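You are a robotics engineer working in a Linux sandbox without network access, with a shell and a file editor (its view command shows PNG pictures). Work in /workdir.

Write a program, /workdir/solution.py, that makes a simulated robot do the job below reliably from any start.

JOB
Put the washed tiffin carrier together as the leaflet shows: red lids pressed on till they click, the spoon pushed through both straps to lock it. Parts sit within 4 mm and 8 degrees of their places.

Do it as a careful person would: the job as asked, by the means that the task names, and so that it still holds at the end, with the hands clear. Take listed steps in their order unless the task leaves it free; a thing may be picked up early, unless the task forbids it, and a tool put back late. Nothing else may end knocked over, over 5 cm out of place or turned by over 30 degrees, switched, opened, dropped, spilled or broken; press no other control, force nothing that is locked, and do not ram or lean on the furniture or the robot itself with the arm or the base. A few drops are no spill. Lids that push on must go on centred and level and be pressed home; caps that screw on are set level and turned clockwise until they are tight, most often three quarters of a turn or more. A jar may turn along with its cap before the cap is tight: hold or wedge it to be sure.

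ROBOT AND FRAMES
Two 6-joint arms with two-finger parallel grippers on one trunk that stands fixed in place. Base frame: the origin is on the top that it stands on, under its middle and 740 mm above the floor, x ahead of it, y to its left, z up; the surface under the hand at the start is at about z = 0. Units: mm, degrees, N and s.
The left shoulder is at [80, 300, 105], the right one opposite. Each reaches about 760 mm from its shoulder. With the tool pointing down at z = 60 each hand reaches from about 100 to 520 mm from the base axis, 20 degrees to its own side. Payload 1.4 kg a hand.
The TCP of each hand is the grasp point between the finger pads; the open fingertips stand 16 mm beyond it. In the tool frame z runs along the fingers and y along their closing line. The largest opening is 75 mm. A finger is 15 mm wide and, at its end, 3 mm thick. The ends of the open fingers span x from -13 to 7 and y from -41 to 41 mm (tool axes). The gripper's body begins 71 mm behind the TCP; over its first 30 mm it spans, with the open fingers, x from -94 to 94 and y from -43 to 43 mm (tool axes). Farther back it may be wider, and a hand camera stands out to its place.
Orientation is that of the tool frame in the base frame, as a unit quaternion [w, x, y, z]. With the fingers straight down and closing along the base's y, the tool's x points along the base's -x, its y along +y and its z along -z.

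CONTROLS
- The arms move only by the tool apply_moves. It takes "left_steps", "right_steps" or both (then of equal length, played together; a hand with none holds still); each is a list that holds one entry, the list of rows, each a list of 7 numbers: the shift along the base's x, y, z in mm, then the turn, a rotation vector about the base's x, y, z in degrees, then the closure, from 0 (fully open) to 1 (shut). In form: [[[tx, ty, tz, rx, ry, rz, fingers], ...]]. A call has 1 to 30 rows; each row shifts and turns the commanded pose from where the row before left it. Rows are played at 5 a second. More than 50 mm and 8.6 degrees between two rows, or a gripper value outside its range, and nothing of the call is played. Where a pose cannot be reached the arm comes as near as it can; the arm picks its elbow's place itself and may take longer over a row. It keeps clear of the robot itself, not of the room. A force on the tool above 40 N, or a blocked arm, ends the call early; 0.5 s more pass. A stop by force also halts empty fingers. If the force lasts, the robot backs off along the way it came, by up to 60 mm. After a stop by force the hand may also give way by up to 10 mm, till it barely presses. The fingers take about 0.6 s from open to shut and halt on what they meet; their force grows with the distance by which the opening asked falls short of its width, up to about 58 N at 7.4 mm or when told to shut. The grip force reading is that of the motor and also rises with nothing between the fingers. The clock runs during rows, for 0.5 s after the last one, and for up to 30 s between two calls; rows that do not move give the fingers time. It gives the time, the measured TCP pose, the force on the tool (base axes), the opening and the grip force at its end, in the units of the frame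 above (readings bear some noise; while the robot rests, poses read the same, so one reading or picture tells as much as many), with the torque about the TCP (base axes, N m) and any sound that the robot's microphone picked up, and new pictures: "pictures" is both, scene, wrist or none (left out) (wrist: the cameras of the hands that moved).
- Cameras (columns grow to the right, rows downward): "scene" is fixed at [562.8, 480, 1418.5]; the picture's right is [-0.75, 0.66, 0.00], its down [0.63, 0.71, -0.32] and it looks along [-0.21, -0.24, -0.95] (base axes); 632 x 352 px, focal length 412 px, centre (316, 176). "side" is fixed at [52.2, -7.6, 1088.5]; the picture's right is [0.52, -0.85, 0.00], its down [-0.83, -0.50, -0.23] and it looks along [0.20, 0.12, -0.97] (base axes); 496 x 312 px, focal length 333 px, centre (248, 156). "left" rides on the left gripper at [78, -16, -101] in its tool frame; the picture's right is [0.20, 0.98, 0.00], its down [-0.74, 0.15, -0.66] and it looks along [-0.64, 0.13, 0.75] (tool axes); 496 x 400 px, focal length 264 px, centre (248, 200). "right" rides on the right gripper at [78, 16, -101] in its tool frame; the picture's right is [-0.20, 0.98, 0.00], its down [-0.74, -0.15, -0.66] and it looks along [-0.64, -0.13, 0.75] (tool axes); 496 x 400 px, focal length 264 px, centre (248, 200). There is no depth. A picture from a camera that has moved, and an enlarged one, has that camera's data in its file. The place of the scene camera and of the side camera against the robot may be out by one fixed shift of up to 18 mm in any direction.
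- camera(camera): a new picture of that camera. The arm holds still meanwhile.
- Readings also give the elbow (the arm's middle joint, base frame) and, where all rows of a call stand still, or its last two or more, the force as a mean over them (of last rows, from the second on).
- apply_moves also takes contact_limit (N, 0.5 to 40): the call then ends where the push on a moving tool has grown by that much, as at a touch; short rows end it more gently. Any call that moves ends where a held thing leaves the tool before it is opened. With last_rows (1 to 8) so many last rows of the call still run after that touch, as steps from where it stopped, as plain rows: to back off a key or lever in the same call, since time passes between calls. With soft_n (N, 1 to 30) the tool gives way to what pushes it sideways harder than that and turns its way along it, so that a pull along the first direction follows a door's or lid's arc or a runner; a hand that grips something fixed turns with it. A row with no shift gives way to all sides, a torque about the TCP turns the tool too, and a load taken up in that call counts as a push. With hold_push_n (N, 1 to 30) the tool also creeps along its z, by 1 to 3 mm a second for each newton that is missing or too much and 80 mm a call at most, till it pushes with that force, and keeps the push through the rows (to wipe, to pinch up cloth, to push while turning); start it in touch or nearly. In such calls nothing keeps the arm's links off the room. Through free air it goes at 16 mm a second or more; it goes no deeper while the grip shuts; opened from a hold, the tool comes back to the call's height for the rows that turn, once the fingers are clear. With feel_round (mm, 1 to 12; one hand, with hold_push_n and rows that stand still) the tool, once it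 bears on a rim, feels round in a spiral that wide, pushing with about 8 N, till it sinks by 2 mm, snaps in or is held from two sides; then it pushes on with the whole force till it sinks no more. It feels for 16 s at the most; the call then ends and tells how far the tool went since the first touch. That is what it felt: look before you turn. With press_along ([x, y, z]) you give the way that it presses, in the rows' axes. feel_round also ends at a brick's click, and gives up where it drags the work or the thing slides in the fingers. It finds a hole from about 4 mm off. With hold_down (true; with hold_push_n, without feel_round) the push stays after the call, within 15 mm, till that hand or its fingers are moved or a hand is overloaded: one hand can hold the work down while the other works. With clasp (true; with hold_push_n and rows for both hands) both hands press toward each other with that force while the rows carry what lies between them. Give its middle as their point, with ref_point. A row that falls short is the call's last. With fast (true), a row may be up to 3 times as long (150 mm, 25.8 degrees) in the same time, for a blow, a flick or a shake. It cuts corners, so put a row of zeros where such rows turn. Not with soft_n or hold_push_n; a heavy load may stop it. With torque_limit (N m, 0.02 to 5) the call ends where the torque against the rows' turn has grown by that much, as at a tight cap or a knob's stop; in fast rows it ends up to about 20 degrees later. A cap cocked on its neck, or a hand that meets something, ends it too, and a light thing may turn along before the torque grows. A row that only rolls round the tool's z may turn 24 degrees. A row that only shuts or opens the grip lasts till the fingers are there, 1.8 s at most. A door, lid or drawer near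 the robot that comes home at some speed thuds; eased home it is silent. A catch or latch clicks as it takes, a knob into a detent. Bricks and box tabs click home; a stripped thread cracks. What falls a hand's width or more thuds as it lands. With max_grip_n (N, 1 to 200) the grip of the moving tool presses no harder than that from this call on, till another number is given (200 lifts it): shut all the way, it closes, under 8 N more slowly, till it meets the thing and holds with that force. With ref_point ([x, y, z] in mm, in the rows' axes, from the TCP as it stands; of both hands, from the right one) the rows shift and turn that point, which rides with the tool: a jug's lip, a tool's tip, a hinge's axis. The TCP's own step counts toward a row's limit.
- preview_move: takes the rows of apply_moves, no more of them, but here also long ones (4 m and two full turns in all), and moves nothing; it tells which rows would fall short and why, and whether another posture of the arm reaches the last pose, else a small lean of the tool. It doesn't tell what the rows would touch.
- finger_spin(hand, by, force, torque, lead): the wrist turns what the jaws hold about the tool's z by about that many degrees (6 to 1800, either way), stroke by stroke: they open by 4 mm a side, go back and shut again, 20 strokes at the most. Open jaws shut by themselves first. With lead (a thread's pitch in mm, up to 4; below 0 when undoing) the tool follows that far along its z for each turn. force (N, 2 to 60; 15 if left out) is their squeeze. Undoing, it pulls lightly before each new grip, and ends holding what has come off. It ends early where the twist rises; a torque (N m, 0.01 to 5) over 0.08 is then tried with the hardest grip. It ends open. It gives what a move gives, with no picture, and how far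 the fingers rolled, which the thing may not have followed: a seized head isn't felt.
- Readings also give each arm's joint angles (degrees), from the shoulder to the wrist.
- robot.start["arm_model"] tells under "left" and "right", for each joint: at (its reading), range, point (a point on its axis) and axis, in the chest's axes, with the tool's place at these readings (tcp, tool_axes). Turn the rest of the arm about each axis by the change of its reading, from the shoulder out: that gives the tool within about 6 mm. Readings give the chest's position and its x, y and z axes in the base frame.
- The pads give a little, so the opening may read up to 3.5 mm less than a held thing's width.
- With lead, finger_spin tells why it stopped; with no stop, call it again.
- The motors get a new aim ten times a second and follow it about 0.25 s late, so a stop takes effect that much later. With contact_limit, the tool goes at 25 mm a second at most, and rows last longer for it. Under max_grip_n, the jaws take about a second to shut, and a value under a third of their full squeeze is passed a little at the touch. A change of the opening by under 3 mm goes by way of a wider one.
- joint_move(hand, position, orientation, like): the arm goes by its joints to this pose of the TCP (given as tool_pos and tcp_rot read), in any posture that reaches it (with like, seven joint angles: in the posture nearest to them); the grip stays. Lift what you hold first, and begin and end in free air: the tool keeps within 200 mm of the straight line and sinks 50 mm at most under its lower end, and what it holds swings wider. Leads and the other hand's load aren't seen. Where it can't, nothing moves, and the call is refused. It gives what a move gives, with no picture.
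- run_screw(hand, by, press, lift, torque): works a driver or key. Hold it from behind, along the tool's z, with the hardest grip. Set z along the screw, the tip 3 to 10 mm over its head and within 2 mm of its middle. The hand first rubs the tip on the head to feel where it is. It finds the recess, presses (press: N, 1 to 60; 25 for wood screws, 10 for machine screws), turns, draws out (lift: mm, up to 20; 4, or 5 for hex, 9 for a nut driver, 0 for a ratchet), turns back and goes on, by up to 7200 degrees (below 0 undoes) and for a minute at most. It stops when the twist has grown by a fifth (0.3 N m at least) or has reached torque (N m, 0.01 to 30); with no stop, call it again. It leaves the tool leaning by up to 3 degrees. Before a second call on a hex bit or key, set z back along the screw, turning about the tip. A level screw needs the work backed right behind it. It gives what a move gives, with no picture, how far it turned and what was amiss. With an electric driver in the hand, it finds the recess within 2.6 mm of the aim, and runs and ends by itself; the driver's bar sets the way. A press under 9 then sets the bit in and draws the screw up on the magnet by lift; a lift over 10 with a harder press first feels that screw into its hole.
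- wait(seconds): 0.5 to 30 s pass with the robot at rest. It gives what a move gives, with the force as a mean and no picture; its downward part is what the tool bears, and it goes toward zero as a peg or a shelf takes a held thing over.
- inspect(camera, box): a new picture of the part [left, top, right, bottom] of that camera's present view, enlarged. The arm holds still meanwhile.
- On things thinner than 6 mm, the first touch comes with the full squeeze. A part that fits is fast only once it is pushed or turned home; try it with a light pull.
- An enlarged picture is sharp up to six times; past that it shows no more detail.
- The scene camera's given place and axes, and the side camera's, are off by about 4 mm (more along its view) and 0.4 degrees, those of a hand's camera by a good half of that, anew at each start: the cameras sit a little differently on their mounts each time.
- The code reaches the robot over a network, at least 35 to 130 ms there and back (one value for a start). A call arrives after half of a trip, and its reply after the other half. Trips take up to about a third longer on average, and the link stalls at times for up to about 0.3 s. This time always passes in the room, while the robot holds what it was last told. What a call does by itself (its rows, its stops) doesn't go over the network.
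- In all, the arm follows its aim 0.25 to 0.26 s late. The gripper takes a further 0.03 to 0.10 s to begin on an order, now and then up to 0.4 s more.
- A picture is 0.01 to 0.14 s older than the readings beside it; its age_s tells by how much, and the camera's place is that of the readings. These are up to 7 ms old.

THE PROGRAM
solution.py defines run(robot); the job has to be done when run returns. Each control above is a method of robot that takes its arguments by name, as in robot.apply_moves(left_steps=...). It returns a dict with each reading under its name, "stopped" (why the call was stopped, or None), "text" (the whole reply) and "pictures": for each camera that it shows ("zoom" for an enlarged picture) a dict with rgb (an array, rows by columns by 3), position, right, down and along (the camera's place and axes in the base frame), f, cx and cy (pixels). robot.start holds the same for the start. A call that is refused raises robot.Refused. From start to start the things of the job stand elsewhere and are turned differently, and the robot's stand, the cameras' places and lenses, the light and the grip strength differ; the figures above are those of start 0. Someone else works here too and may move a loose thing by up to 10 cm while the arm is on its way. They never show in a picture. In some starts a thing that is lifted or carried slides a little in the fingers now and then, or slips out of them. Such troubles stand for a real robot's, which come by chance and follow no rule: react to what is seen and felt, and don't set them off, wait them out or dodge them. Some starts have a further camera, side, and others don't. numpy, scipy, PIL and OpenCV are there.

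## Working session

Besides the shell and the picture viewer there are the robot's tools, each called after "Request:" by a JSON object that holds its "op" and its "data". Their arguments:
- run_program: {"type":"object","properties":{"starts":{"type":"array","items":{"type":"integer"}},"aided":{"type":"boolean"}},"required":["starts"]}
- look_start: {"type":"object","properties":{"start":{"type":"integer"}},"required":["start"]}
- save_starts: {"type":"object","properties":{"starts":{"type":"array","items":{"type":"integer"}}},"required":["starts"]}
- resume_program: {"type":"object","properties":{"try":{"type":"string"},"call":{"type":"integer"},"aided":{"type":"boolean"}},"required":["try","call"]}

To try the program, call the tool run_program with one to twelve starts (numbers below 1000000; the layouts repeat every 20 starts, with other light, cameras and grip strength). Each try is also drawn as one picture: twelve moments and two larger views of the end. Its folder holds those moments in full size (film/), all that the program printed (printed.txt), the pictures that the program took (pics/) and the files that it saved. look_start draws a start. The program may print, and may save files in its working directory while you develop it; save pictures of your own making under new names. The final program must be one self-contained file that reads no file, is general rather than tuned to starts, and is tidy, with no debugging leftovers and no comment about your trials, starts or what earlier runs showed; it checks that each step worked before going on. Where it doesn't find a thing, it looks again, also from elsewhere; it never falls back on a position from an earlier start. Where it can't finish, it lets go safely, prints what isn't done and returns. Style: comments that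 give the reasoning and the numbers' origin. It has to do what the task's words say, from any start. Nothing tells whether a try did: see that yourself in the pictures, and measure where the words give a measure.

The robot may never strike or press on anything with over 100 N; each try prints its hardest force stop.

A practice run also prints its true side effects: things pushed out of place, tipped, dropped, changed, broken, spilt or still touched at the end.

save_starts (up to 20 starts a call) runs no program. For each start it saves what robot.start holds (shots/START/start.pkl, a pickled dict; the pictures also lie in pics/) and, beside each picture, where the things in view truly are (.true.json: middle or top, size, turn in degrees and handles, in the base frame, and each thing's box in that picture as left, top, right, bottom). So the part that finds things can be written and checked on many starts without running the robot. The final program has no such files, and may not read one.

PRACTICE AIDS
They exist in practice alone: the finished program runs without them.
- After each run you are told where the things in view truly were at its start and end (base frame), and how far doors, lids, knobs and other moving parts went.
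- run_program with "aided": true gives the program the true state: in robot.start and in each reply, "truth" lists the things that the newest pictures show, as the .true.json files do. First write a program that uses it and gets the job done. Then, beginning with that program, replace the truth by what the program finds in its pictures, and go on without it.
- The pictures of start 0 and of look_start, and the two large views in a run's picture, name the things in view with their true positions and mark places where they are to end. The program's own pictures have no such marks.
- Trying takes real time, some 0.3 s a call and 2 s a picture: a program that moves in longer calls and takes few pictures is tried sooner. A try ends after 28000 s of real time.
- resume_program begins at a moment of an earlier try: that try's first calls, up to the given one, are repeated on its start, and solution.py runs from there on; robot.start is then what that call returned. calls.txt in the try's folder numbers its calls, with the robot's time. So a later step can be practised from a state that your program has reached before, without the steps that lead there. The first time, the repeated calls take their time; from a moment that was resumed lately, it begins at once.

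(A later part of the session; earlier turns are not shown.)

```bash
cd /workdir && cat src/d_tracking.py src/e_arm.py src/f_cell.py
```

```text
# ======================================================================================
# Where things are: a tree of poses, with one Kalman filter for all their errors
#
# The arms' readings are off by several degrees, and the cameras sit loosely on their mounts.
# These errors stay put, so each picture of a part also teaches the filter about the arm.
# ======================================================================================

FREE = np.inf  # as a sigma: nothing is known or claimed


def variances(*sigmas):
    return np.diag(np.square(np.array(sigmas, float)))


def passed_down(local):
    """How a small step of a pose shows in the axes of another that is fixed to it at `local`."""
    turn, result = local[:3, :3].T, np.zeros((6, 6))
    result[:3, :3] = result[3:, 3:] = turn
    result[:3, 3:] = turn @ np.radians(np.cross(np.eye(3), local[:3, 3])).T
    return result


class Node:
    """A pose relative to a parent (None: the base frame). Its error is a step in its own axes."""

    def __init__(self, parent, local):
        self.parent, self.local, self.slot = parent, local, None

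    @property
    def pose(self):
        return self.local if self.parent is None else self.parent.pose @ self.local

    @property
    def place(self):
        return self.pose[:3, 3]

    def own_sway(self):
        return np.eye(6)

    def correct(self, step):
        self.local = nudged(self.local, step)

    def rides_on(self, other):
        return self is other or (self.parent is not None and self.parent.rides_on(other))


class Links(Node):
    """The tool's pose from the joints. The errors: six joint offsets, and the arm's shift and tilt on its foot."""

    def __init__(self, side, joints):
        self.parent, self.slot, self.side = None, None, side
        self.home, self.errors = joints, np.zeros(11)
        self.set_joints(joints)

    def set_joints(self, joints):
        self.joints = joints
        trials = self.errors + np.vstack([np.zeros(11), 0.01 * np.eye(11)])
        mounts = np.tile(np.eye(4), (len(trials), 1, 1))
        mounts[:, :3, :3] = rotation(np.pad(trials[:, 9:], ((0, 0), (0, 1))))
        # The readings are truest where the hand starts, so the shift counts from there.
        homes = mounts @ tool_pose(self.side, self.home + trials[:, :6])
        mounts = shifted(mounts, trials[:, 6:9] + tool_pose(self.side, self.home)[:3, 3] - homes[:, :3, 3])
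        tools = mounts @ tool_pose(self.side, joints + trials[:, :6])
        self.offsets, self.mount, self.local = self.errors[:6], mounts[0], tools[0]
        steps = inverse(tools[0]) @ tools[1:]
        self._sway = np.hstack([steps[:, :3, 3], rotation_vector(steps)]).T / 0.01

    def own_sway(self):
        return self._sway

    def correct(self, step):
        self.errors = self.errors + step
        self.set_joints(self.joints)


class Part(Node):
    def __init__(self, kind, parent, local):
        super().__init__(parent, local)
        self.kind, self.shape = kind, kind.shape

    @property
    def solid(self):
        return Placed(self.shape, self.pose)

    @property
    def lineage(self):
        """The part, and one after the other the parts that it stands on."""
        return [self] + (self.parent.lineage if isinstance(self.parent, Part) else [])

    @property
    def footing(self):
        return self.lineage[-1]


class Belief:
    """The joint uncertainty of all nodes."""

    def __init__(self):
        self.nodes, self.covariance = [], np.zeros((0, 0))

    def add(self, node, *sigmas):
        size = len(self.covariance)
        node.slot = slice(size, size + len(sigmas))
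        self.covariance = np.pad(self.covariance, (0, len(sigmas)))
        self.nodes.append(node)
        self.loosen(node, *sigmas)
        return node

    def loosen(self, node, *sigmas):
        self.covariance[node.slot, node.slot] += variances(*sigmas)

    def sway(self, node):
        """The step of a node's pose in the base frame for each error of the state."""
        if node is None:
            return np.zeros((6, len(self.covariance)))
        result = passed_down(node.local) @ self.sway(node.parent)
        result[:, node.slot] += node.own_sway()
        return result

    def relative(self, node, base):
        """A node's pose in the axes of another, and the sway of that."""
        local = node.pose if base is None else inverse(base.pose) @ node.pose
        return local, self.sway(node) - passed_down(local) @ self.sway(base)

    def doubt(self, node, base):
        sway = self.relative(node, base)[1]
        return sway @ self.covariance @ sway.T

    def learn(self, node, base, found, information, doubt):
        """Take in a fit of a node's relative pose that was made with `doubt` as its prior."""
        local, sway = self.relative(node, base)
        cross = self.covariance @ sway.T
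        change = cross @ np.linalg.solve(doubt, step_between(local, found))
        self.covariance -= cross @ np.linalg.solve(np.eye(6) + information @ doubt, information) @ cross.T
        self.covariance = (self.covariance + self.covariance.T) / 2
        for other in self.nodes:
            other.correct(change[other.slot])

    def assume(self, node, base, local, *sigmas):
        """Take in that a node stands at this relative pose, as sure as the sigmas say."""
        doubt = self.doubt(node, base) + 1e-6 * np.eye(6)
        information = np.diag(1 / np.square(np.array(sigmas, float)))
        present = self.relative(node, base)[0]
        step = doubt @ np.linalg.solve(np.eye(6) + information @ doubt, information @ step_between(present, local))
        self.learn(node, base, nudged(present, step), information, doubt)

    def transform(self, node, rows):
        """Replace a node's errors by this blend of all errors."""
        self.covariance[node.slot] = rows @ self.covariance
        self.covariance[:, node.slot] = self.covariance @ rows.T

    def hand_over(self, node, parent):
        """From now on the node moves with this parent."""
        node.local, sway = self.relative(node, parent)
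        node.parent = parent
        self.transform(node, sway)

    def reset(self, node, parent, local, *sigmas):
        """Forget where a node was."""
        node.parent, node.local = parent, local
        self.transform(node, np.zeros((6, len(self.covariance))))
        self.loosen(node, *sigmas)

    def fade(self, node, kept, *sigmas):
        """Let a small error partly give way to a fresh one of the same size."""
        rows = np.zeros((6, len(self.covariance)))
        rows[:, node.slot] = kept * np.eye(6)
        self.transform(node, rows)
        node.local = nudged(np.eye(4), kept * step_between(np.eye(4), node.local))
        self.loosen(node, *np.sqrt(1 - kept ** 2) * np.array(sigmas))

# ======================================================================================
# The arms
# ======================================================================================

WIDE_OPEN = 75.0
# Upright over its foot, an arm hides little from the cameras and is out of the other's way.
REST = np.array([0.0, -15, 50, 25, 90, 0])
WOBBLE = (0.5, 0.5, 0.5, 0.15, 0.15, 0.15)  # what fixed joint offsets leave unexplained (mm, degrees)
STICKING = np.array([0.1, 0.2, 0.2, 0.5, 0.5, 0.5])  # degrees by which friction holds each joint back
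MOST_SAG = 2.0  # degrees; more than a joint gives under the weight of arm and part


class Trouble(Exception):
    """A step didn't go as planned."""


class Arm:
    """One arm: what it reads, what it was last told (`aim`), and what the filter makes of it."""

    def __init__(self, name, belief, reply):
        self.name, self.side, self.belief = name, SIDE[name], belief
        # The readings are off most at the wrist: the tool is said to lie 2 to 6 degrees from them.
        self.links = belief.add(Links(self.side, self.joints_in(reply)), 0.6, 0.6, 0.6, 3.5, 1.6, 2.5, 3, 3, 3, 0.7, 0.7)
        self.tool = belief.add(Node(self.links, np.eye(4)), *WOBBLE)
        self.camera = belief.add(Node(self.tool, camera_mount(self.side)), 1.3, 1.3, 2.8, 0.2, 0.2, 0.2)
        self.aim, self.sag, self.opening, self.held = self.joints, np.zeros(6), WIDE_OPEN, None
        self.note(reply)

    @property
    def joints(self):
        return self.links.joints

    def joints_in(self, reply):
        """The tool's pose is read more finely than the joint angles, so these are worked out from it."""
        w, x, y, z = reply[f"{self.name}_tcp_rot"]
        joints = joints_for(self.side, pose(reply[f"{self.name}_tool_pos"], Rotation.from_quat([x, y, z, w]).as_matrix()))
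        listed = np.delete(reply[f"{self.name}_joint angles"], 2)
        return joints if np.abs(joints - listed).max() < 1.5 else listed

    def note(self, reply):
        joints = self.joints_in(reply)
        moved = norm((joints - self.joints) * MM_PER_DEGREE)
        if moved > 1.5:
            self.belief.fade(self.tool, np.exp(-(moved + 20) / 300), *WOBBLE)
        self.links.set_joints(joints)
        self.width = reply[f"{self.name}_grip_width"]
        self.force = np.array(reply[f"{self.name}_contact_force"])

    def joints_to(self, tool):
        """The readings at which the tool truly has this pose."""
        return joints_for(self.side, inverse(self.links.mount) @ tool @ inverse(self.tool.local)) - self.links.offsets

    def miss(self, tool, point):
        """How far a point of the tool is from where this pose has it, and the turn that is missing."""
        here = self.tool.pose
        return carry(tool, point) - carry(here, point), rotation_vector(tool[:3, :3] @ here[:3, :3].T)

    def fingers(self):
        return [Placed(FINGERS[s], self.tool.pose @ pose((0, s * self.width / 2, 0))) for s in BOTH]

    def rods(self):
        rods = link_rods(self.side, self.joints + self.links.offsets)
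        return [Rod(*carry(self.links.mount, [a, b]), radius) for a, b, radius in rods]

    def solids(self):
        return self.rods() + self.fingers() + [Placed(PALMS[self.side], self.tool.pose)]

# ======================================================================================
# Moving and looking
# ======================================================================================

CLUTTER = 48.0  # a hand on its way stays above this level, in case a thing has been moved unseen
FIT_FLOOR = variances(0.15, 0.15, 0.15, 0.06, 0.06, 0.06)  # the shapes are no truer than this
SEEN = 0.62  # a part counts as seen if this share of its outline lies on edges


class Cell:
    """The robot and what it believes of the things around it."""

    def __init__(self, robot):
        self.robot, self.belief = robot, Belief()
        self.arms = [Arm(name, self.belief, robot.start) for name in SIDE]
        self.parts, self.room, self.stand = [], None, stand_solids()
        self.lenses = {name: Picture(data) for name, data in robot.start["pictures"].items()}
        self.heard = ""
        for arm in self.arms:
            self.see_fingers(arm, self.lenses[arm.name])

    def other(self, arm):
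        return self.arms[arm is self.arms[0]]

    def note(self, reply):
        for arm in self.arms:
            arm.note(reply)
        self.heard += f" {reply.get('heard') or ''}"

    # ---- what is in the way

    def solids(self, without=()):
        """The room and the parts, save those that ride on the given nodes."""
        room = [Placed(solid, self.room.pose) for solid in self.room.shape.solids] if self.room else []
        parts = [part.solid for part in self.parts if not any(part.rides_on(node) for node in without)]
        return self.stand + room + parts

    def reach(self, arm, opening, without=(), load=None, extra=(), alone=False):
        """`alone` plans as if the other arm were at rest."""
        solids = self.solids([arm.tool, *without]) + list(extra) + ([] if alone else self.other(arm).solids())
        return Reach(arm.side, arm.links.offsets, arm.links.mount, solids, opening, load)

    def reach_on_the_way(self, arm, alone=False):
        load = None
        if arm.held:
            load = np.column_stack([carry(arm.held.local, arm.held.kind.balls[:, :3]), arm.held.kind.balls[:, 3]])
        return self.reach(arm, max(arm.width, arm.opening), load=load, alone=alone)

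    # ---- moving

    def play(self, arm, postures, **options):
        """Command these postures one after the other, a row each. Returns why it ended early, if it did."""
        closure = float(np.clip(1 - arm.opening / WIDE_OPEN, 0, 1))
        tools = tool_pose(arm.side, np.array([arm.aim, *postures]))
        turns = rotation_vector(tools[1:, :3, :3] @ np.swapaxes(tools[:-1, :3, :3], 1, 2))
        rows = [[*step, closure] for step in np.hstack([np.diff(tools[:, :3, 3], axis=0), turns]).round(4).tolist()]
        for first in range(0, len(rows), 30):
            reply = self.robot.apply_moves(**{f"{arm.name}_steps": [rows[first:first + 30]]}, **options)
            self.note(reply)
            ended = reply["stopped"] or next((key for key in reply if "out of reach" in key), None)
            if ended:
                arm.aim = arm.joints  # after a stop the rows count from where the arm is
                return ended
        arm.aim = postures[-1]
        return None

    def pause(self):
        self.note(self.robot.wait(seconds=0.5))

    def set_opening(self, arm, opening):
        arm.opening = min(opening, WIDE_OPEN)
        self.play(arm, [arm.aim, arm.aim])

    def travel(self, arm, goal):
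        """Go to a posture by a free way."""
        if norm((goal - arm.joints) * MM_PER_DEGREE) < 15:
            return
        reach = self.reach_on_the_way(arm)
        reach.obstacles = Obstacles(reach.obstacles.solids + [Hull(corners((-2e3, 2e3), (-2e3, 2e3), (-9, CLUTTER - ROOMY)))])
        way = reach.route(arm.joints, goal)
        if way is None:
            raise Trouble(f"no free way for the {arm.name} arm")
        postures = []
        for a, b in zip(way, way[1:]):
            # Rows stay well under 50 mm and 8.6 degrees, and are shorter where there is little room.
            # They are halved at either end, and a row of rest follows, lest the trailing arm cut the corner.
            joints = np.linspace(a, b, 11)
            pace = np.clip(reach.clearance(joints[1:-1]).mean() / ROOMY, 0.3, 0.8 if arm.held else 1.0)
            tools = tool_pose(arm.side, joints)
            steps = inverse(tools[:-1]) @ tools[1:]
            count = int(10 * max(norm(steps[:, :3, 3]).max() / 44, norm(rotation_vector(steps)).max() / 7.8) / pace) + 1
            shares = np.append(np.arange(count) + 0.5, [count, count]) / count
            postures += list(a + shares[:, None] * (b - a) + arm.sag)
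        ended = self.play(arm, postures)
        if ended:
            raise Trouble(f"the {arm.name} arm was stopped on its way: {ended}")

    def rest(self, arm):
        if norm((arm.joints - REST) * MM_PER_DEGREE) > 60:
            self.travel(arm, REST)

    def glide(self, arm, tool, point=(0, 0, 0), slack=0.3, **options):
        """Make a short move toward a true pose of the tool, so that above all `point` gets to its place.

        The wrist's joints stick most, and each of their jerks throws the tool a millimetre off. So
        they stay as they are while they are right within `slack` degrees, and the three big joints
        make up for that. Each joint is aimed ahead by its friction; what is then left is taken for sag.
        """
        exact = arm.joints_to(tool)
        if joint_room(exact) < -4:
            raise Trouble(f"the {arm.name} arm can't reach that far")
        start = arm.joints
        moving = np.abs(exact - start) > [0, 0, 0, slack, slack, slack]
        goal = np.where(moving, exact, start)
        places = carry(tool_pose(arm.side, np.vstack([exact, goal + np.eye(4, 6, -1)])), [point])[:, 0]
        goal[:3] += np.linalg.solve((places[2:] - places[1]).T, places[0] - places[1])
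        ahead = np.clip((goal - start) * [0.25, 0.25, 0.25, 9, 9, 9], -STICKING, STICKING)
        step = step_between(*tool_pose(arm.side, np.array([start, goal])))
        count = int(max(norm(step[:3]) / 8, norm(step[3:]) / 4)) + 1
        ended = self.play(arm, list(np.linspace(start, goal, count + 1)[1:] + ahead + arm.sag), **options)
        if not ended and norm(arm.force) < 8:
            arm.sag = np.clip(arm.sag + 0.4 * moving * (goal - arm.joints), -MOST_SAG, MOST_SAG)
        return ended

    def settle(self, arm, tool, tolerance, point=(0, 0, 0), slack=0.5, tries=6):
        """Glide till a point of the tool is within the tolerance of its place; its height counts half."""
        for _ in range(tries):
            shift, turn = arm.miss(tool, point)
            if norm(shift * (1, 1, 0.5)) < tolerance and norm(turn) < 1.6 * slack:
                return
            ended = self.glide(arm, tool, point, slack)
            if ended:
                raise Trouble(f"the {arm.name} hand was stopped: {ended}")

    # ---- looking

    def snap(self, name, box=None):
        if box is None:
            return Picture(self.robot.camera(camera=name)["pictures"][name])
        return Picture(self.robot.inspect(camera=name, box=[int(side) for side in box])["pictures"]["zoom"])

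    def photograph(self, arm, *parts):
        """A picture of these parts, enlarged to about two pixels a millimetre if they are far away."""
        self.pause()
        lens, size = self.lenses[arm.name], np.array(self.lenses[arm.name].rgb.shape[1::-1])
        points = np.vstack([carry(self.belief.relative(part, arm.camera)[0], part.shape.points[::5]) for part in parts])
        distance = max(points[:, 2].min(), 50)
        doubt = max(np.sqrt(np.trace(self.belief.doubt(part, arm.camera)[:3, :3])) for part in parts)
        low, high = np.clip(bounds_of(lens.pixels(points), (12 + 2 * doubt) * lens.f / distance), 0, size)
        share = max(((high - low) / size).max(), lens.f / distance / 2.2)
        if share > 0.75:
            return self.snap(arm.name)
        corner = np.clip((low + high - share * size) / 2, 0, size * (1 - share))
        return self.snap(arm.name, [*corner, *(corner + share * size)])

    def blockers(self, camera, part):
        """The solids that may stand between a camera and a part, in the camera's axes."""
        solids = self.stand + [other.solid for other in self.parts if other is not part]
        if self.room and part is not self.room:
            solids.append(Placed(self.room.shape.solids[0], self.room.pose))  # the leaflet
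        for arm in self.arms:
            solids += arm.fingers() + [Placed(RAIL, arm.tool.pose)] if camera is arm.camera else arm.solids()
        low, high = np.array([solid.bounds for solid in solids]).transpose(1, 0, 2)
        ends = carry(part.pose, bounds_of(part.shape.points))
        near = segment_gap((low + high) / 2, camera.place, ends.mean(axis=0)) < (norm(high - low) + norm(ends[1] - ends[0])) / 2
        back = inverse(camera.pose)
        return [(solid, back) for solid, chosen in zip(solids, near) if chosen]

    def see_fingers(self, arm, picture):
        """The fingers' outline tells how the camera sits on its mount."""
        guess, doubt = self.belief.relative(arm.tool, arm.camera)[0], self.belief.doubt(arm.tool, arm.camera) + FIT_FLOOR
        fit = fit_pose(picture, finger_edges(arm.width, arm.side), guess, doubt)
        if fit and fit.support > 0.45:
            self.belief.learn(arm.tool, arm.camera, fit.in_camera, fit.information, doubt)

    def see(self, picture, camera, part, play=None, loose=None, enough=SEEN):
        """Fit a part in a picture and learn from it. Returns the fit, or None if the part isn't there.

        If it doesn't fit well where it should be, it (or `loose`, on which it rides) may have
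        shifted by `play` (six sigmas).
        """
        (guess, sway), blockers = self.belief.relative(part, camera), self.blockers(camera, part)
        doubt = self.belief.doubt(part, camera) + FIT_FLOOR
        fit = fit_pose(picture, part.shape, guess, doubt, blockers)
        if play is not None and not (fit and fit.support > 0.85 and fit.surprise < 10):
            sway = sway[:, (loose or part).slot]
            more = doubt + sway @ variances(*play) @ sway.T
            wider = fit_pose(picture, part.shape, guess, more, blockers)
            if wider and wider.support >= enough and (not fit or wider.score > fit.score + 0.06):
                self.belief.loosen(loose or part, *play)
                fit, doubt = wider, more
        if not fit or fit.support < enough or fit.surprise > 40:
            return None
        self.belief.learn(part, camera, fit.in_camera, fit.information, doubt)
        return fit

    def viewpoints(self, arm, spot, distances=(210, 290, 400)):
        """Free postures from which the hand's camera has a spot in view just beyond the fingertips."""
        tools = []
        for heading, slope, distance in itertools.product(range(0, 360, 20), (20, 35, 50, 65, 80), distances):
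            # The camera looks 41 degrees ahead of the fingers; they leave its view free up to 8 degrees short of that.
            camera = hand_turn(heading, 69 - slope) @ arm.camera.local
            sight = rotation((0, 0, heading)) @ rotation((0, slope, 0)) @ [1, 0, 0]
            tools.append(shifted(hand_turn(heading, 69 - slope), spot - distance * sight - camera[:3, 3]))
        reach = self.reach_on_the_way(arm)
        tools = np.array(tools)
        tools = tools[(tools[:, 2, 3] > CLUTTER + 25) & (reach.room(reach.joints(tools)) > 6)]
        joints = reach.joints(tools)
        return joints[reach.clearance(joints) > 26]

    def in_view(self, picture, camera, part):
        """The share of a part's outline that a picture should show."""
        in_camera = self.belief.relative(part, camera)[0]
        shown = Outline(picture, part.shape, in_camera, self.blockers(camera, part)).count
        return shown / max(len(part.shape.edges_seen_from(inverse(in_camera)[:3, 3])[0]), 1)

    def views_of(self, arm, part, near):
        """Postures from which a part shows well and from close by, the best first; `near` is where the arm goes next."""
        tool, reach = tool_pose(arm.side, near), self.reach_on_the_way(arm)
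        back = unit(tool[:3, 0] * (1, 1, 0))
        views = joints_for(arm.side, np.array([shifted(tool, far * back + up * UP)
                                               for far in (50, 100, 160) for up in (-30, 0, 40)]))
        views = views[reach.room(views) > 2]
        views = np.vstack([near, views[reach.clearance(views) > 20],
                           self.viewpoints(arm, carry(part.pose, (0, 0, part.kind.height / 2)))])
        ways = norm((views - near) * MM_PER_DEGREE)
        chosen, worths, present = np.argsort(ways)[:24], [], arm.joints
        for index in chosen:
            arm.links.set_joints(views[index])
            worths.append(min(self.in_view(self.lenses[arm.name], arm.camera, part), 0.75) - ways[index] / 3000
                          - norm(part.place - arm.camera.place) / 2000)
        arm.links.set_joints(present)
        return views[chosen[np.argsort(worths)[::-1]]]

    def calibrate(self, arm, frame):
        """Look at the frame and what stands round it from very different postures."""
        views = self.viewpoints(arm, carry(frame.pose, (0, 0, 60)), (270, 350, 430))
        taken = [views[np.argmin(norm((views - np.median(views, axis=0)) * MM_PER_DEGREE))]]
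        for _ in range(4):
            self.travel(arm, taken[-1])
            self.pause()
            picture = self.snap(arm.name)
            if self.see(picture, arm.camera, frame):
                for part in self.parts:
                    near = norm(part.place - arm.camera.place) < 450
                    if part is not frame and near and self.in_view(picture, arm.camera, part) > 0.7:
                        self.see(picture, arm.camera, part, enough=0.7)
            taken.append(views[np.argmax(norm(views[:, None] - taken).min(axis=1))])
```

```bash
cd /workdir && cat src/g_handling.py src/i_job.py src/z_debug.py; cat build.sh ed.py lg.sh
```

```text
# ======================================================================================
# Picking parts up and setting them down
# ======================================================================================

HOVER = 60.0  # from this far above a part, the hand's camera sees all of it
SPARE, LET_GO = 14.0, 6.0  # the opening beyond a part's width, to take it and to leave it
AMPLE = 8.0  # more clearance than this is no better
GUARD = 18.0  # N; ends a move at a touch, and is more than the joints' friction shows
BORNE = 6.0  # N; with this much more force a part is known to rest on something
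# How far a part may have shifted unseen (sigmas in its own axes): pushed along the table, turned
# as the pads close on it, or slid in the fingers.
PUSHED, BRUSHED = (8, 8, 0, 0, 0, 8), (1.5, 1.5, 0, 0, 0, 1.5)
PINCHED, SLID = (1.5, 1.5, 0.3, 1, 1, 3), (4, 4, 4, 7, 7, 7)


class Lost(Trouble):
    """A part isn't where it was believed to be."""


def levelled(frame):
    return upright(*frame[:3, 3], yaw_of(frame))


class Seat:
    """The place of a part: at `offset` in the axes of `base`, and turned by `yaw` against `guide`.

    The part comes down from `rise` above it. At the heights in `gates` it enters something tight,
    with `room` to either side. It is let go `early` above the seat.
    """

    def __init__(self, kind, base, offset, gates, room, rise=HOVER, guide=None, yaw=0.0, early=0.0):
        self.kind, self.base, self.offset, self.guide, self.yaw = kind, base, offset, guide or base, yaw
        self.gates, self.room, self.rise, self.early = gates, room, rise, early

    @property
    def pose(self):
        return upright(*carry(levelled(self.base.pose), self.offset), yaw_of(self.guide.pose) + self.yaw)

    def misfit(self, part):
        """How far a part is from the seat: sideways, in height, in lean and in turn."""
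        shift = part.place - self.pose[:3, 3]
        turn = wrapped(yaw_of(part.pose) - yaw_of(self.pose), part.kind.period) if part.kind.period else 0.0
        return norm(shift[:2]), shift[2], lean_of(part.pose), abs(turn)

    def holds(self, part):
        aside, height, lean, turn = self.misfit(part)
        return aside < 3.3 and abs(height) < 2.5 and lean < 4 and turn < 5


class Handling(Cell):
    """The cell with its ways to take and leave parts."""

    def rate(self, arm, tools, opening, low, high, without=(), extra=()):
        """The ease with which an arm comes down to each of these tool poses."""
        heights = np.linspace(low, high, max(3, int((high - low) / 20) + 1))
        rows = np.stack([shifted(tools.reshape(-1, 4, 4), height * UP) for height in heights], axis=1)
        return self.reach(arm, opening, without, extra=extra, alone=True).ease(rows).reshape(tools.shape[:-2])

    def rate_pick(self, arm, part, at=None):
        """Ease for each turn and grip. The fingertips may come close to the floor, so they are rated a little higher."""
        tools = levelled(part.pose if at is None else at) @ part.kind.turns[:, None] @ part.kind.grips
        return self.rate(arm, tools, part.kind.width + SPARE, 5, HOVER, [part])

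    def rate_seat(self, arm, seat, grips, without=()):
        tools = seat.pose @ seat.kind.turns[:, None] @ grips
        return self.rate(arm, tools, seat.kind.width + LET_GO, seat.early, seat.rise, without)

    def look(self, arm, part, play, loose=None):
        return self.see(self.photograph(arm, part), arm.camera, part, play, loose)

    def look_at_stack(self, arm, picture, top, play):
        """Update what a picture shows of a part and of those under it. Tells if any of them was seen."""
        shown = [part for part in top.lineage[::-1] if self.in_view(picture, arm.camera, part) > 0.15]
        return any([self.see(picture, arm.camera, part, play, top.footing) for part in shown])

    def check_base(self, arm, base, near):
        """Make sure where a stack stands. A tilted hand's camera doesn't see what is right below it."""
        for view in self.views_of(arm, base, near)[:9:4]:
            self.travel(arm, view)
            if self.look_at_stack(arm, self.photograph(arm, *base.lineage), base, PUSHED):
                return
        raise Lost(f"the {base.kind.name} isn't where it was")

    def look_at_seat(self, arm, seat):
        """Update the held part and what it goes onto, from one picture."""
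        part = arm.held
        picture = self.photograph(arm, part, *([] if seat.base is self.room else [seat.base]))
        if not self.see(picture, arm.camera, part, SLID):
            raise Trouble(f"the {part.kind.name} isn't seen in the hand")
        if seat.base is not self.room:
            self.look_at_stack(arm, picture, seat.base, BRUSHED)

    def slide(self, arm, tool, start, end, point=(0, 0, 0), way=UP, stride=25.0):
        """Move along a line through a tool pose, from one distance to another, correcting as it goes."""
        for distance in np.linspace(start, end, int(abs(end - start) / stride + 0.999) + 1)[1:]:
            if self.glide(arm, shifted(tool, distance * way), point, contact_limit=GUARD):
                return False
        return True

    def withdraw(self, arm, height):
        """Rise straight up, as far toward this height above the present place as the arm reaches."""
        here = arm.tool.pose
        heights = np.arange(0, height + 5, 5.0)
        within = joint_room(arm.joints_to(np.array([shifted(here, h * UP) for h in heights]))) > 1
        top = heights[max(np.argmin(np.append(within, False)) - 1, 0)]
        for step in np.linspace(0, top, int(top / 40) + 2)[1:]:
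            ended = self.glide(arm, shifted(here, step * UP))
            if ended:
                raise Trouble(f"the {arm.name} hand was stopped as it rose: {ended}")

    def pick(self, arm, part, grip):
        """Take a part; `grip` is the tool's pose in the part's axes."""
        def tool(height=0.0):
            return shifted(levelled(part.pose) @ grip, height * UP)

        self.rest(self.other(arm))
        self.travel(arm, arm.joints_to(tool(HOVER)))
        self.set_opening(arm, part.kind.width + SPARE)
        # Just above the part the fingers can't touch it yet, whatever the first look got wrong.
        above = part.kind.height - carry(grip, FINGER_END)[:, 2].min() + 8
        for height, lower in ((HOVER, above), (above, 3)):
            if not self.look(arm, part, PUSHED, part.footing):
                raise Lost(f"the {part.kind.name} isn't where it was")
            self.settle(arm, tool(height), 2.5 if height == HOVER else 1.0)
            if not self.slide(arm, tool(), height, lower, stride=15):
                raise Trouble(f"the fingers met something on their way to the {part.kind.name}")
        self.settle(arm, tool(), 1.0, tries=3)
        self.set_opening(arm, 0)
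        if not part.kind.width - 4 < arm.width < part.kind.width + 4 or arm.width < 0.8:
            raise Lost(f"the fingers closed to {arm.width:.1f} mm on the {part.kind.name}")
        self.belief.hand_over(part, arm.tool)
        self.belief.loosen(part, *PINCHED)
        arm.held = part
        self.withdraw(arm, HOVER)

    def creep(self, arm, tool, start, end, point, slack, way=UP):
        """Move the held part on in short steps. Tells if something bore it or stood in its way."""
        free = min(max(arm.force @ way, 2.0), 5.0)  # the joints' friction
        for distance in np.linspace(start, end, int(np.ceil((start - end) / 2.2)) + 1)[1:]:
            goal = shifted(tool, distance * way)
            if self.glide(arm, goal, point, slack) or (arm.force @ way > free + BORNE and arm.miss(goal, point)[0] @ way < -1):
                return True
        return False

    def press(self, arm, force):
        """Push straight down, by aiming ever deeper, till the force is reached."""
        for _ in range(8):
            if arm.force[2] > force or self.play(arm, [joints_for(arm.side, shifted(tool_pose(arm.side, arm.aim), -1.5 * UP))]):
                return

    def enter(self, arm, seat, tool, gate):
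        """Bring the held part from just above a gate through it; after the last one, down to its seat."""
        part, point = arm.held, arm.held.local[:3, 3]
        slack = 0.3 if seat.room < 1 else 0.5
        last = gate < seat.early + 10
        for attempt in range(8):
            self.look_at_seat(arm, seat)
            # If it catches again and again, the pictures are a little off: feel round that place.
            aside = rotation((0, 0, 137.5 * attempt)) @ (0.5 * seat.room * np.sqrt(max(attempt - 1, 0)), 0, 0)
            self.settle(arm, shifted(tool(gate + 3), aside), max(seat.room / 2, 0.5), point, slack)
            self.heard = ""
            borne = self.creep(arm, shifted(tool(), aside), gate + 3, seat.early - 4 if last else gate - 5, point, slack)
            if not borne and not last:
                return gate - 5
            if part.kind is POT_LID:
                self.press(arm, 14 if "snap" in self.heard else 24)
            self.look_at_seat(arm, seat)
            _, height, lean, _ = seat.misfit(part)
            say("   enter", gate, attempt, borne, np.array(seat.misfit(part)), self.heard.strip())
            if "snap" in self.heard if part.kind is POT_LID else last and height < seat.early + 1.6 and lean < 2.5:
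                return height
            self.glide(arm, tool(gate + 3), point)
        raise Trouble(f"the {part.kind.name} doesn't go into its place")

    def let_go(self, arm, base):
        part = arm.held
        self.belief.hand_over(part, None if base is self.room else base)
        arm.held = None
        self.set_opening(arm, max(arm.width, part.kind.width) + LET_GO)

    def place(self, arm, seat):
        """Bring the held part down to its seat and leave it there."""
        part = arm.held
        if not self.look(arm, part, SLID):
            raise Trouble(f"the {part.kind.name} isn't seen in the hand")
        eases = self.rate_seat(arm, seat, inverse(part.local)[None])[:, 0]
        if not np.isfinite(eases.max()):
            raise Trouble(f"the {part.kind.name} sits badly in the hand")
        turn = part.kind.turns[np.argmax(eases)]

        def tool(height=0.0):
            return shifted(seat.pose @ turn @ inverse(part.local), height * UP)

        self.rest(self.other(arm))
        if seat.base is not self.room:
            self.check_base(arm, seat.base, arm.joints_to(tool(seat.rise)))
        self.travel(arm, arm.joints_to(tool(seat.rise)))
        self.look_at_seat(arm, seat)
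        height = seat.rise
        self.settle(arm, tool(height), 2.0, part.local[:3, 3])
        for gate in seat.gates:
            if not self.slide(arm, tool(), height, gate + 3, part.local[:3, 3]):
                raise Trouble(f"the {part.kind.name} met something on its way down")
            height = self.enter(arm, seat, tool, gate)
        if seat.early:
            self.slide(arm, tool(), height, seat.early, part.local[:3, 3], stride=7)
        elif arm.force[2] > BORNE:
            self.glide(arm, arm.tool.pose)  # takes the load off, or the hand would drop as it opens
        self.let_go(arm, seat.base)
        self.belief.reset(part, part.parent, seat.pose @ turn if part.parent is None else inverse(seat.base.pose) @ seat.pose @ turn,
                          seat.room / 2, seat.room / 2, 0.4, 0.3, 0.3, 1.0)
        self.withdraw(arm, min(seat.rise, HOVER))
        say("   after", bool(self.look(arm, part, SLID)), np.array(seat.misfit(part)))
        self.withdraw(arm, seat.rise - min(seat.rise, HOVER))

    # ---- choosing

    def free_spots(self, part):
        """Level places with room round them, the best first."""
        spots = np.array([(x, y, 0.0) for x in range(130, 520, 20) for y in range(-260, 261, 20)])
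        in_room, reach = carry(inverse(self.room.pose), spots), part.kind.radius + 6
        level = np.ones(len(spots), bool)
        for xs, ys in TRAYS:
            low, high = np.transpose([xs, ys])
            inside = np.minimum(in_room[:, :2] - low, high - in_room[:, :2]).min(axis=1)
            level &= np.abs(inside - 4) > reach
            spots[inside > 0, 2] = TRAY_FLOOR
        others = [other.solid for other in self.parts if other is not part]
        gaps = np.min([solid.distance(spots + height * UP) for height in (4, 25)
                       for solid in others + self.stand + [Placed(self.room.shape.solids[0], self.room.pose)]], axis=0) - reach
        worth = np.minimum(gaps, 70) - norm(spots[:, :2] - (280, 0)) / 6
        return spots[[k for k in np.argsort(-worth) if level[k] and gaps[k] > 12]]

    def relay(self, part, taker, wanted):
        """Stand a part where `taker` can get the grip that it wants (a worth for each grip)."""
        kind, best = part.kind, (-np.inf,)
        picks = {arm: self.rate_pick(arm, part) for arm in self.arms}
        yaws = range(0, kind.period, 30) if kind.period else [0]
        for count, (spot, yaw) in enumerate(itertools.product(self.free_spots(part)[::2], yaws)):
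            at = upright(*spot, yaw)
            loss = (np.minimum(self.rate_pick(taker, part, at).max(axis=0) - AMPLE, 0) + wanted).max() - wanted.max()
            for giver in self.arms if loss > -3 else ():
                eases = np.minimum(self.rate_pick(giver, part, at).max(axis=0), picks[giver].max(axis=0))
                worths = np.minimum(eases, AMPLE) - kind.costs + loss
                if worths.max() > best[0]:
                    best = (worths.max(), giver, int(np.argmax(worths)), at)
            if best[0] > AMPLE - 2 - count / 10:
                break
        if len(best) == 1:
            raise Trouble(f"no hand can take the {kind.name}")
        _, giver, grip, at = best
        say("relay", kind.name, giver.name, best[0], at[:3, 3], yaw_of(at), count)
        self.pick(giver, part, kind.turns[np.argmax(picks[giver][:, grip])] @ kind.grips[grip])
        at = inverse(self.room.pose) @ at
        self.place(giver, Seat(kind, self.room, at[:3, 3], (3,), 4.0, yaw=yaw_of(at)))

    def fetch(self, seat, parts):
        """Take one of these parts with a hand and a grip that can also bring it to the seat."""
        kind = seat.kind
        for relays in range(3):
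            wanted = {arm: np.minimum(self.rate_seat(arm, seat, kind.grips, parts if len(parts) == 1 else ()).max(axis=0), AMPLE)
                      - kind.costs for arm in self.arms}
            taker = max(self.arms, key=lambda arm: wanted[arm].max())
            if not np.isfinite(wanted[taker].max()):
                raise Trouble(f"no hand can bring the {kind.name} to its place")
            choices = []
            for part, arm in itertools.product(parts, self.arms):
                picks = self.rate_pick(arm, part)
                worths = np.minimum(wanted[arm], picks.max(axis=0) - kind.costs)
                grip = int(np.argmax(worths))
                turn = int(np.argmax(picks[:, grip]))
                choices.append((worths[grip] + picks[turn, grip] / 100, picks.max(), part, arm, kind.turns[turn] @ kind.grips[grip]))
            worth, _, part, arm, grip = max(choices, key=lambda choice: choice[0])
            say("fetch", kind.name, arm.name, "worth", worth, "wanted", taker.name, wanted[taker].max(), part.place, "tilt", 180 - lean_of(grip))
            if worth > min(wanted[taker].max() - 1, 3) or (relays and np.isfinite(worth)):
                return self.pick(arm, part, grip) or arm
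            self.relay(max(choices, key=lambda choice: choice[1])[2], taker, wanted[taker])
        raise Trouble(f"no good hold on the {kind.name}")

class Job(Handling):
    def put(self, seat):
        parts = [part for part in self.parts if part.kind is seat.kind and part.parent is None]
        arm = self.fetch(seat, parts)
        part = arm.held
        self.place(arm, seat)
        return part

    def put_tier(self, kind, below, frame):
        step = 4.0 if below is frame else below.kind.height - TIN_FOOT
        level = below.place[2] + step
        gates = (STRAP_TOP - level - (kind.height - 14), 6) if kind is not KNOB_LID else (6,)
        return self.put(Seat(kind, below, (0, 0, step), gates, 1.5, STRAP_TOP + 10 - level, frame))

    def fill(self, tin):
        pots = [self.put(Seat(POT, tin, (0, side * WELL, TIN_FLOOR), (3,), 2.2, 65)) for side in BOTH]
        for pot in pots:
            self.put(Seat(POT_LID, pot, (0, 0, POT_HEIGHT - POT_LID_SKIRT), (8,), 1.2))

    def assemble(self):
        frame = next(part for part in self.parts if part.kind is FRAME)
        for arm in self.arms:
            self.rest(self.other(arm))
            self.calibrate(arm, frame)
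        tin = self.put_tier(TWO_WELL_TIN, frame, frame)
        self.fill(tin)
        deep = self.put_tier(GROOVED_TIN, tin, frame)
        self.put(Seat(LONG_DIVIDER, deep, (0, 0, TIN_FLOOR), (28,), 0.7, 75, early=10))
        self.put(Seat(SHORT_DIVIDER, deep, (0, 0, TIN_FLOOR), (28, 3), 0.7, 75, yaw=90))
        self.put(Seat(FLAT_LID, deep, (0, 0, TIN_FLOOR + DIVIDER_HEIGHT), (26, 3), 1.9, 80))
        tin = self.put_tier(TWO_WELL_TIN, deep, frame)
        self.fill(tin)
        lid = self.put_tier(KNOB_LID, tin, frame)
        self.put(Seat(HANDLE, frame, (0, 0, 163), (22, 3), 1.6, 40))

# ---------------- development only ----------------
import pickle, time, sys, traceback
np.set_printoptions(suppress=True, linewidth=200, precision=2)
LOG = open('log.txt', 'w'); STATE = dict(n=0, t=0.0, pic=0)
def say(*a): print(f"[{STATE['n']} {STATE['t']:.0f}s]", *a, file=LOG, flush=True)
class Spy:
    def __init__(s, r): s.r = r; s.start = r.start; s.Refused = r.Refused; s.truth = r.start.get('truth')
    def __getattr__(s, name):
        def call(**k):
            STATE['n'] += 1; reply = getattr(s.r, name)(**k); STATE['t'] = reply.get('time_s', STATE['t'])
            if reply.get('truth'): s.truth = reply['truth']
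            odd = {a: b for a, b in reply.items() if b is not None and not (a.startswith(('left_', 'right_', 'chest')) or a in ('text', 'time_s', 'pictures', 'truth') or 'joints allow' in a or 'times; it' in a or a in ('taken', 'head pan, tilt', 'stops so far'))}
            if odd: say('  reply', str(odd)[:300])
            return reply
        return call
_snap = Cell.snap
def snap(self, name, box=None):
    p = _snap(self, name, box); p.n = STATE['n']; p.name = name; STATE['pic'] += 1; p.pic = STATE['pic']; return p
Cell.snap = snap
_see = Cell.see
def see(self, picture, camera, part, *a, **k):
    guess = self.belief.relative(part, camera)[0]; doubt = self.belief.doubt(part, camera); blockers = self.blockers(camera, part); before = part.local
    t = time.process_time(); global fit_pose; fits = []; plain = fit_pose
    def spy(*a, **k): f = plain(*a, **k); fits.append(f); return f
    fit_pose = spy
    try: fit = _see(self, picture, camera, part, *a, **k)
    finally: fit_pose = plain
    f = fit or max((f for f in fits if f), key=lambda f: f.score, default=None); n = getattr(picture, 'n', 0)
    say(f"  see {n} {part.kind.name}:", 'OK' if fit else 'NO', *[f and f"{f.support:.2f}/{f.surprise:.0f}/{f.count}" for f in fits], f and step_between(guess, f.in_camera).round(1), 'sd', np.sqrt(np.diag(doubt))[:3].round(1))
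    STATE.setdefault('sees', []).append(dict(n=n, pic=getattr(picture, 'pic', 0), cam=getattr(picture, 'name', None), joints={a.name: a.joints for a in self.arms}, part=self.parts.index(part) if part in self.parts else -1, pose=part.pose, info=f and f.information, kind=part.kind.name, guess=guess, doubt=doubt, found=f and f.in_camera, ok=bool(fit), f=picture.f, centre=picture.centre, blockers=[(describe(s), T) for s, T in blockers], guessed=Outline(picture, part.shape, guess, blockers).pixels.astype(np.float32), pixels=f and Outline(picture, part.shape, f.in_camera, blockers).pixels.astype(np.float32), matched=f and f.matched))
    with open('sees.pkl', 'ab') as out: pickle.dump(STATE['sees'].pop(), out)
    return fit
Cell.see = see
def shapes_by_name():
    d = {k: v.shape for k, v in globals().items() if isinstance(v, Kind)}
    d.update({f'F{s}': FINGERS[s] for s in BOTH}); d.update({f'P{s}': PALMS[s] for s in BOTH}); d['RAIL'] = RAIL; return d
def describe(s):
    if isinstance(s, Placed): return next((k for k, v in shapes_by_name().items() if v is s.inner), None), s.frame
    return ('rod', s.a, s.b, s.radius) if isinstance(s, Rod) else (None, None)
def truth_parts(cell, noise=5):
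    names = {'tiffin frame': FRAME, 'two-well tin': TWO_WELL_TIN, 'pickle pot': POT, 'deep grooved tin': GROOVED_TIN, 'long divider': LONG_DIVIDER, 'short divider': SHORT_DIVIDER, 'flat inner lid': FLAT_LID, 'black-knobbed lid': KNOB_LID, 'carrying handle': HANDLE, 'locking spoon': SPOON, 'pickle pot lid': POT_LID}
    rng = np.random.default_rng(0); seen = set()
    for x in cell.robot.truth:
        k = names[x['name']]
        if (k, tuple(x['centre'])) in seen: continue
        seen.add((k, tuple(x['centre'])))
        T = upright(*(np.array(x['centre'][:2]) + rng.normal(size=2) * noise), x['foot_top_z'][0] + (3 if k is SPOON else 0), x['yaw'] + rng.normal() * noise / 2)
        p = cell.belief.add(Part(k, None, T), noise * 1.3, noise * 1.3, .2, .1, .1, noise if k.period else .1); cell.parts.append(p); p.true = x
    knob = [p for p in cell.parts if p.kind is KNOB_LID][0]
    cell.room = cell.belief.add(Part(ROOM, None, upright(550, 150, 0) if knob.place[1] > 420 else upright(500, 0, 0)), 3, 3, .01, .01, .01, .3)
def red_lids(cell):
    lens = cell.snap('scene'); rgb = lens.rgb.astype(int); m = ((rgb[..., 0] > 1.8 * rgb[..., 1:].max(2)) & (rgb[..., 0] > 50)).astype(np.uint8)
    n, _, st, cs = cv2.connectedComponentsWithStats(m); found = []
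    for s_, c in zip(st[1:], cs[1:]):
        ray = lens.frame[:3, :3] @ [*((c - lens.centre) / lens.f), 1]; t = (12 - lens.frame[2, 3]) / ray[2]; p = lens.frame[:3, 3] + t * ray; area = s_[4] * (t / lens.f) ** 2
        if 600 < area < 3500 and -100 < p[0] < 720 and abs(p[1]) < 600: found.append(p)
    known = [p for p in cell.parts if p.kind is POT_LID]; d = np.mean([k.place - min(found, key=lambda p: norm(p - k.place)) for k in known], 0)
    for p in found:
        p = p + d
        if min(norm(p - k.place) for k in known) > 30:
            q = carry(inverse(cell.room.pose), p); z = 4 * any(x[0] < q[0] < x[1] and y[0] < q[1] < y[1] for x, y in TRAYS)
            cell.parts.append(cell.belief.add(Part(POT_LID, None, upright(p[0], p[1], z)), 10, 10, .2, .1, .1, .1)); say('extra lid', p, z)
_glide = Cell.glide
def glide(self, arm, tool, point=(0, 0, 0), *a, **k):
    r = _glide(self, arm, tool, point, *a, **k); s, t = arm.miss(tool, point)
    say(f"    glide {arm.name[0]} z={carry(tool, point)[2]:.1f} miss", s.round(1), round(norm(t), 1), 'F', arm.force.round(0), r or ''); return r
Cell.glide = glide
def show_truth(cell, part):
    for x in cell.robot.truth or ():
        if norm(np.array(x['centre'][:2]) - part.place[:2]) < 12 and abs(x['foot_top_z'][0] - part.place[2]) < 8: say('   truth', x['name'], x['centre'], x['yaw'], x['tilt'], x['foot_top_z'], 'belief', part.place, round(yaw_of(part.pose), 1))
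def traced(cls, name):
    plain = getattr(cls, name)
    def call(self, arm, *a, **k):
        say(name.upper(), arm.name, getattr(getattr(a[0], 'kind', None), 'name', '') if a else ''); part = arm.held
        r = plain(self, arm, *a, **k)
        if name == 'place': show_truth(self, part)
        if name == 'pick': say('   width', arm.width)
        return r
    setattr(cls, name, call)
for _n in ('pick', 'place'): traced(Handling, _n)
#!/bin/bash
# build.sh [experiment.py] : development build; build.sh final : the final program
cd /workdir
if [ "$1" = final ]; then cat src/[a-y]_*.py > solution.py; else cat src/[a-z]_*.py $1 > solution.py; fi
python3 -m py_compile solution.py && wc -l solution.py
def sub(f,a,b,n=1):
    f='/workdir/src/'+f; s=open(f).read(); assert s.count(a)>=1,(f,a); open(f,'w').write(s.replace(a,b) if n==0 else s.replace(a,b,n))
def between(f,a,b,new):
    f='/workdir/src/'+f; s=open(f).read(); i=s.index(a); j=s.index(b,i+1) if b else len(s); open(f,'w').write(s[:i]+new+s[j:])
#!/bin/bash
# lg.sh run [from call] [to call] : compact log
d=$(ls -d /workdir/runs/$1* | head -1)
awk -v a=${2:-0} -v b=${3:-99999} '{n=substr($1,2)+0; if ($1 !~ /^\[/ || (n>=a && n<=b)) print}' $d/log.txt | sed -e 's/  */ /g' -e 's/\[ /[/g' -e 's/ \]/]/g' -e 's/^\[\([0-9]*\) [0-9]*s\]/\1/' | cut -c1-${W:-190}
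```

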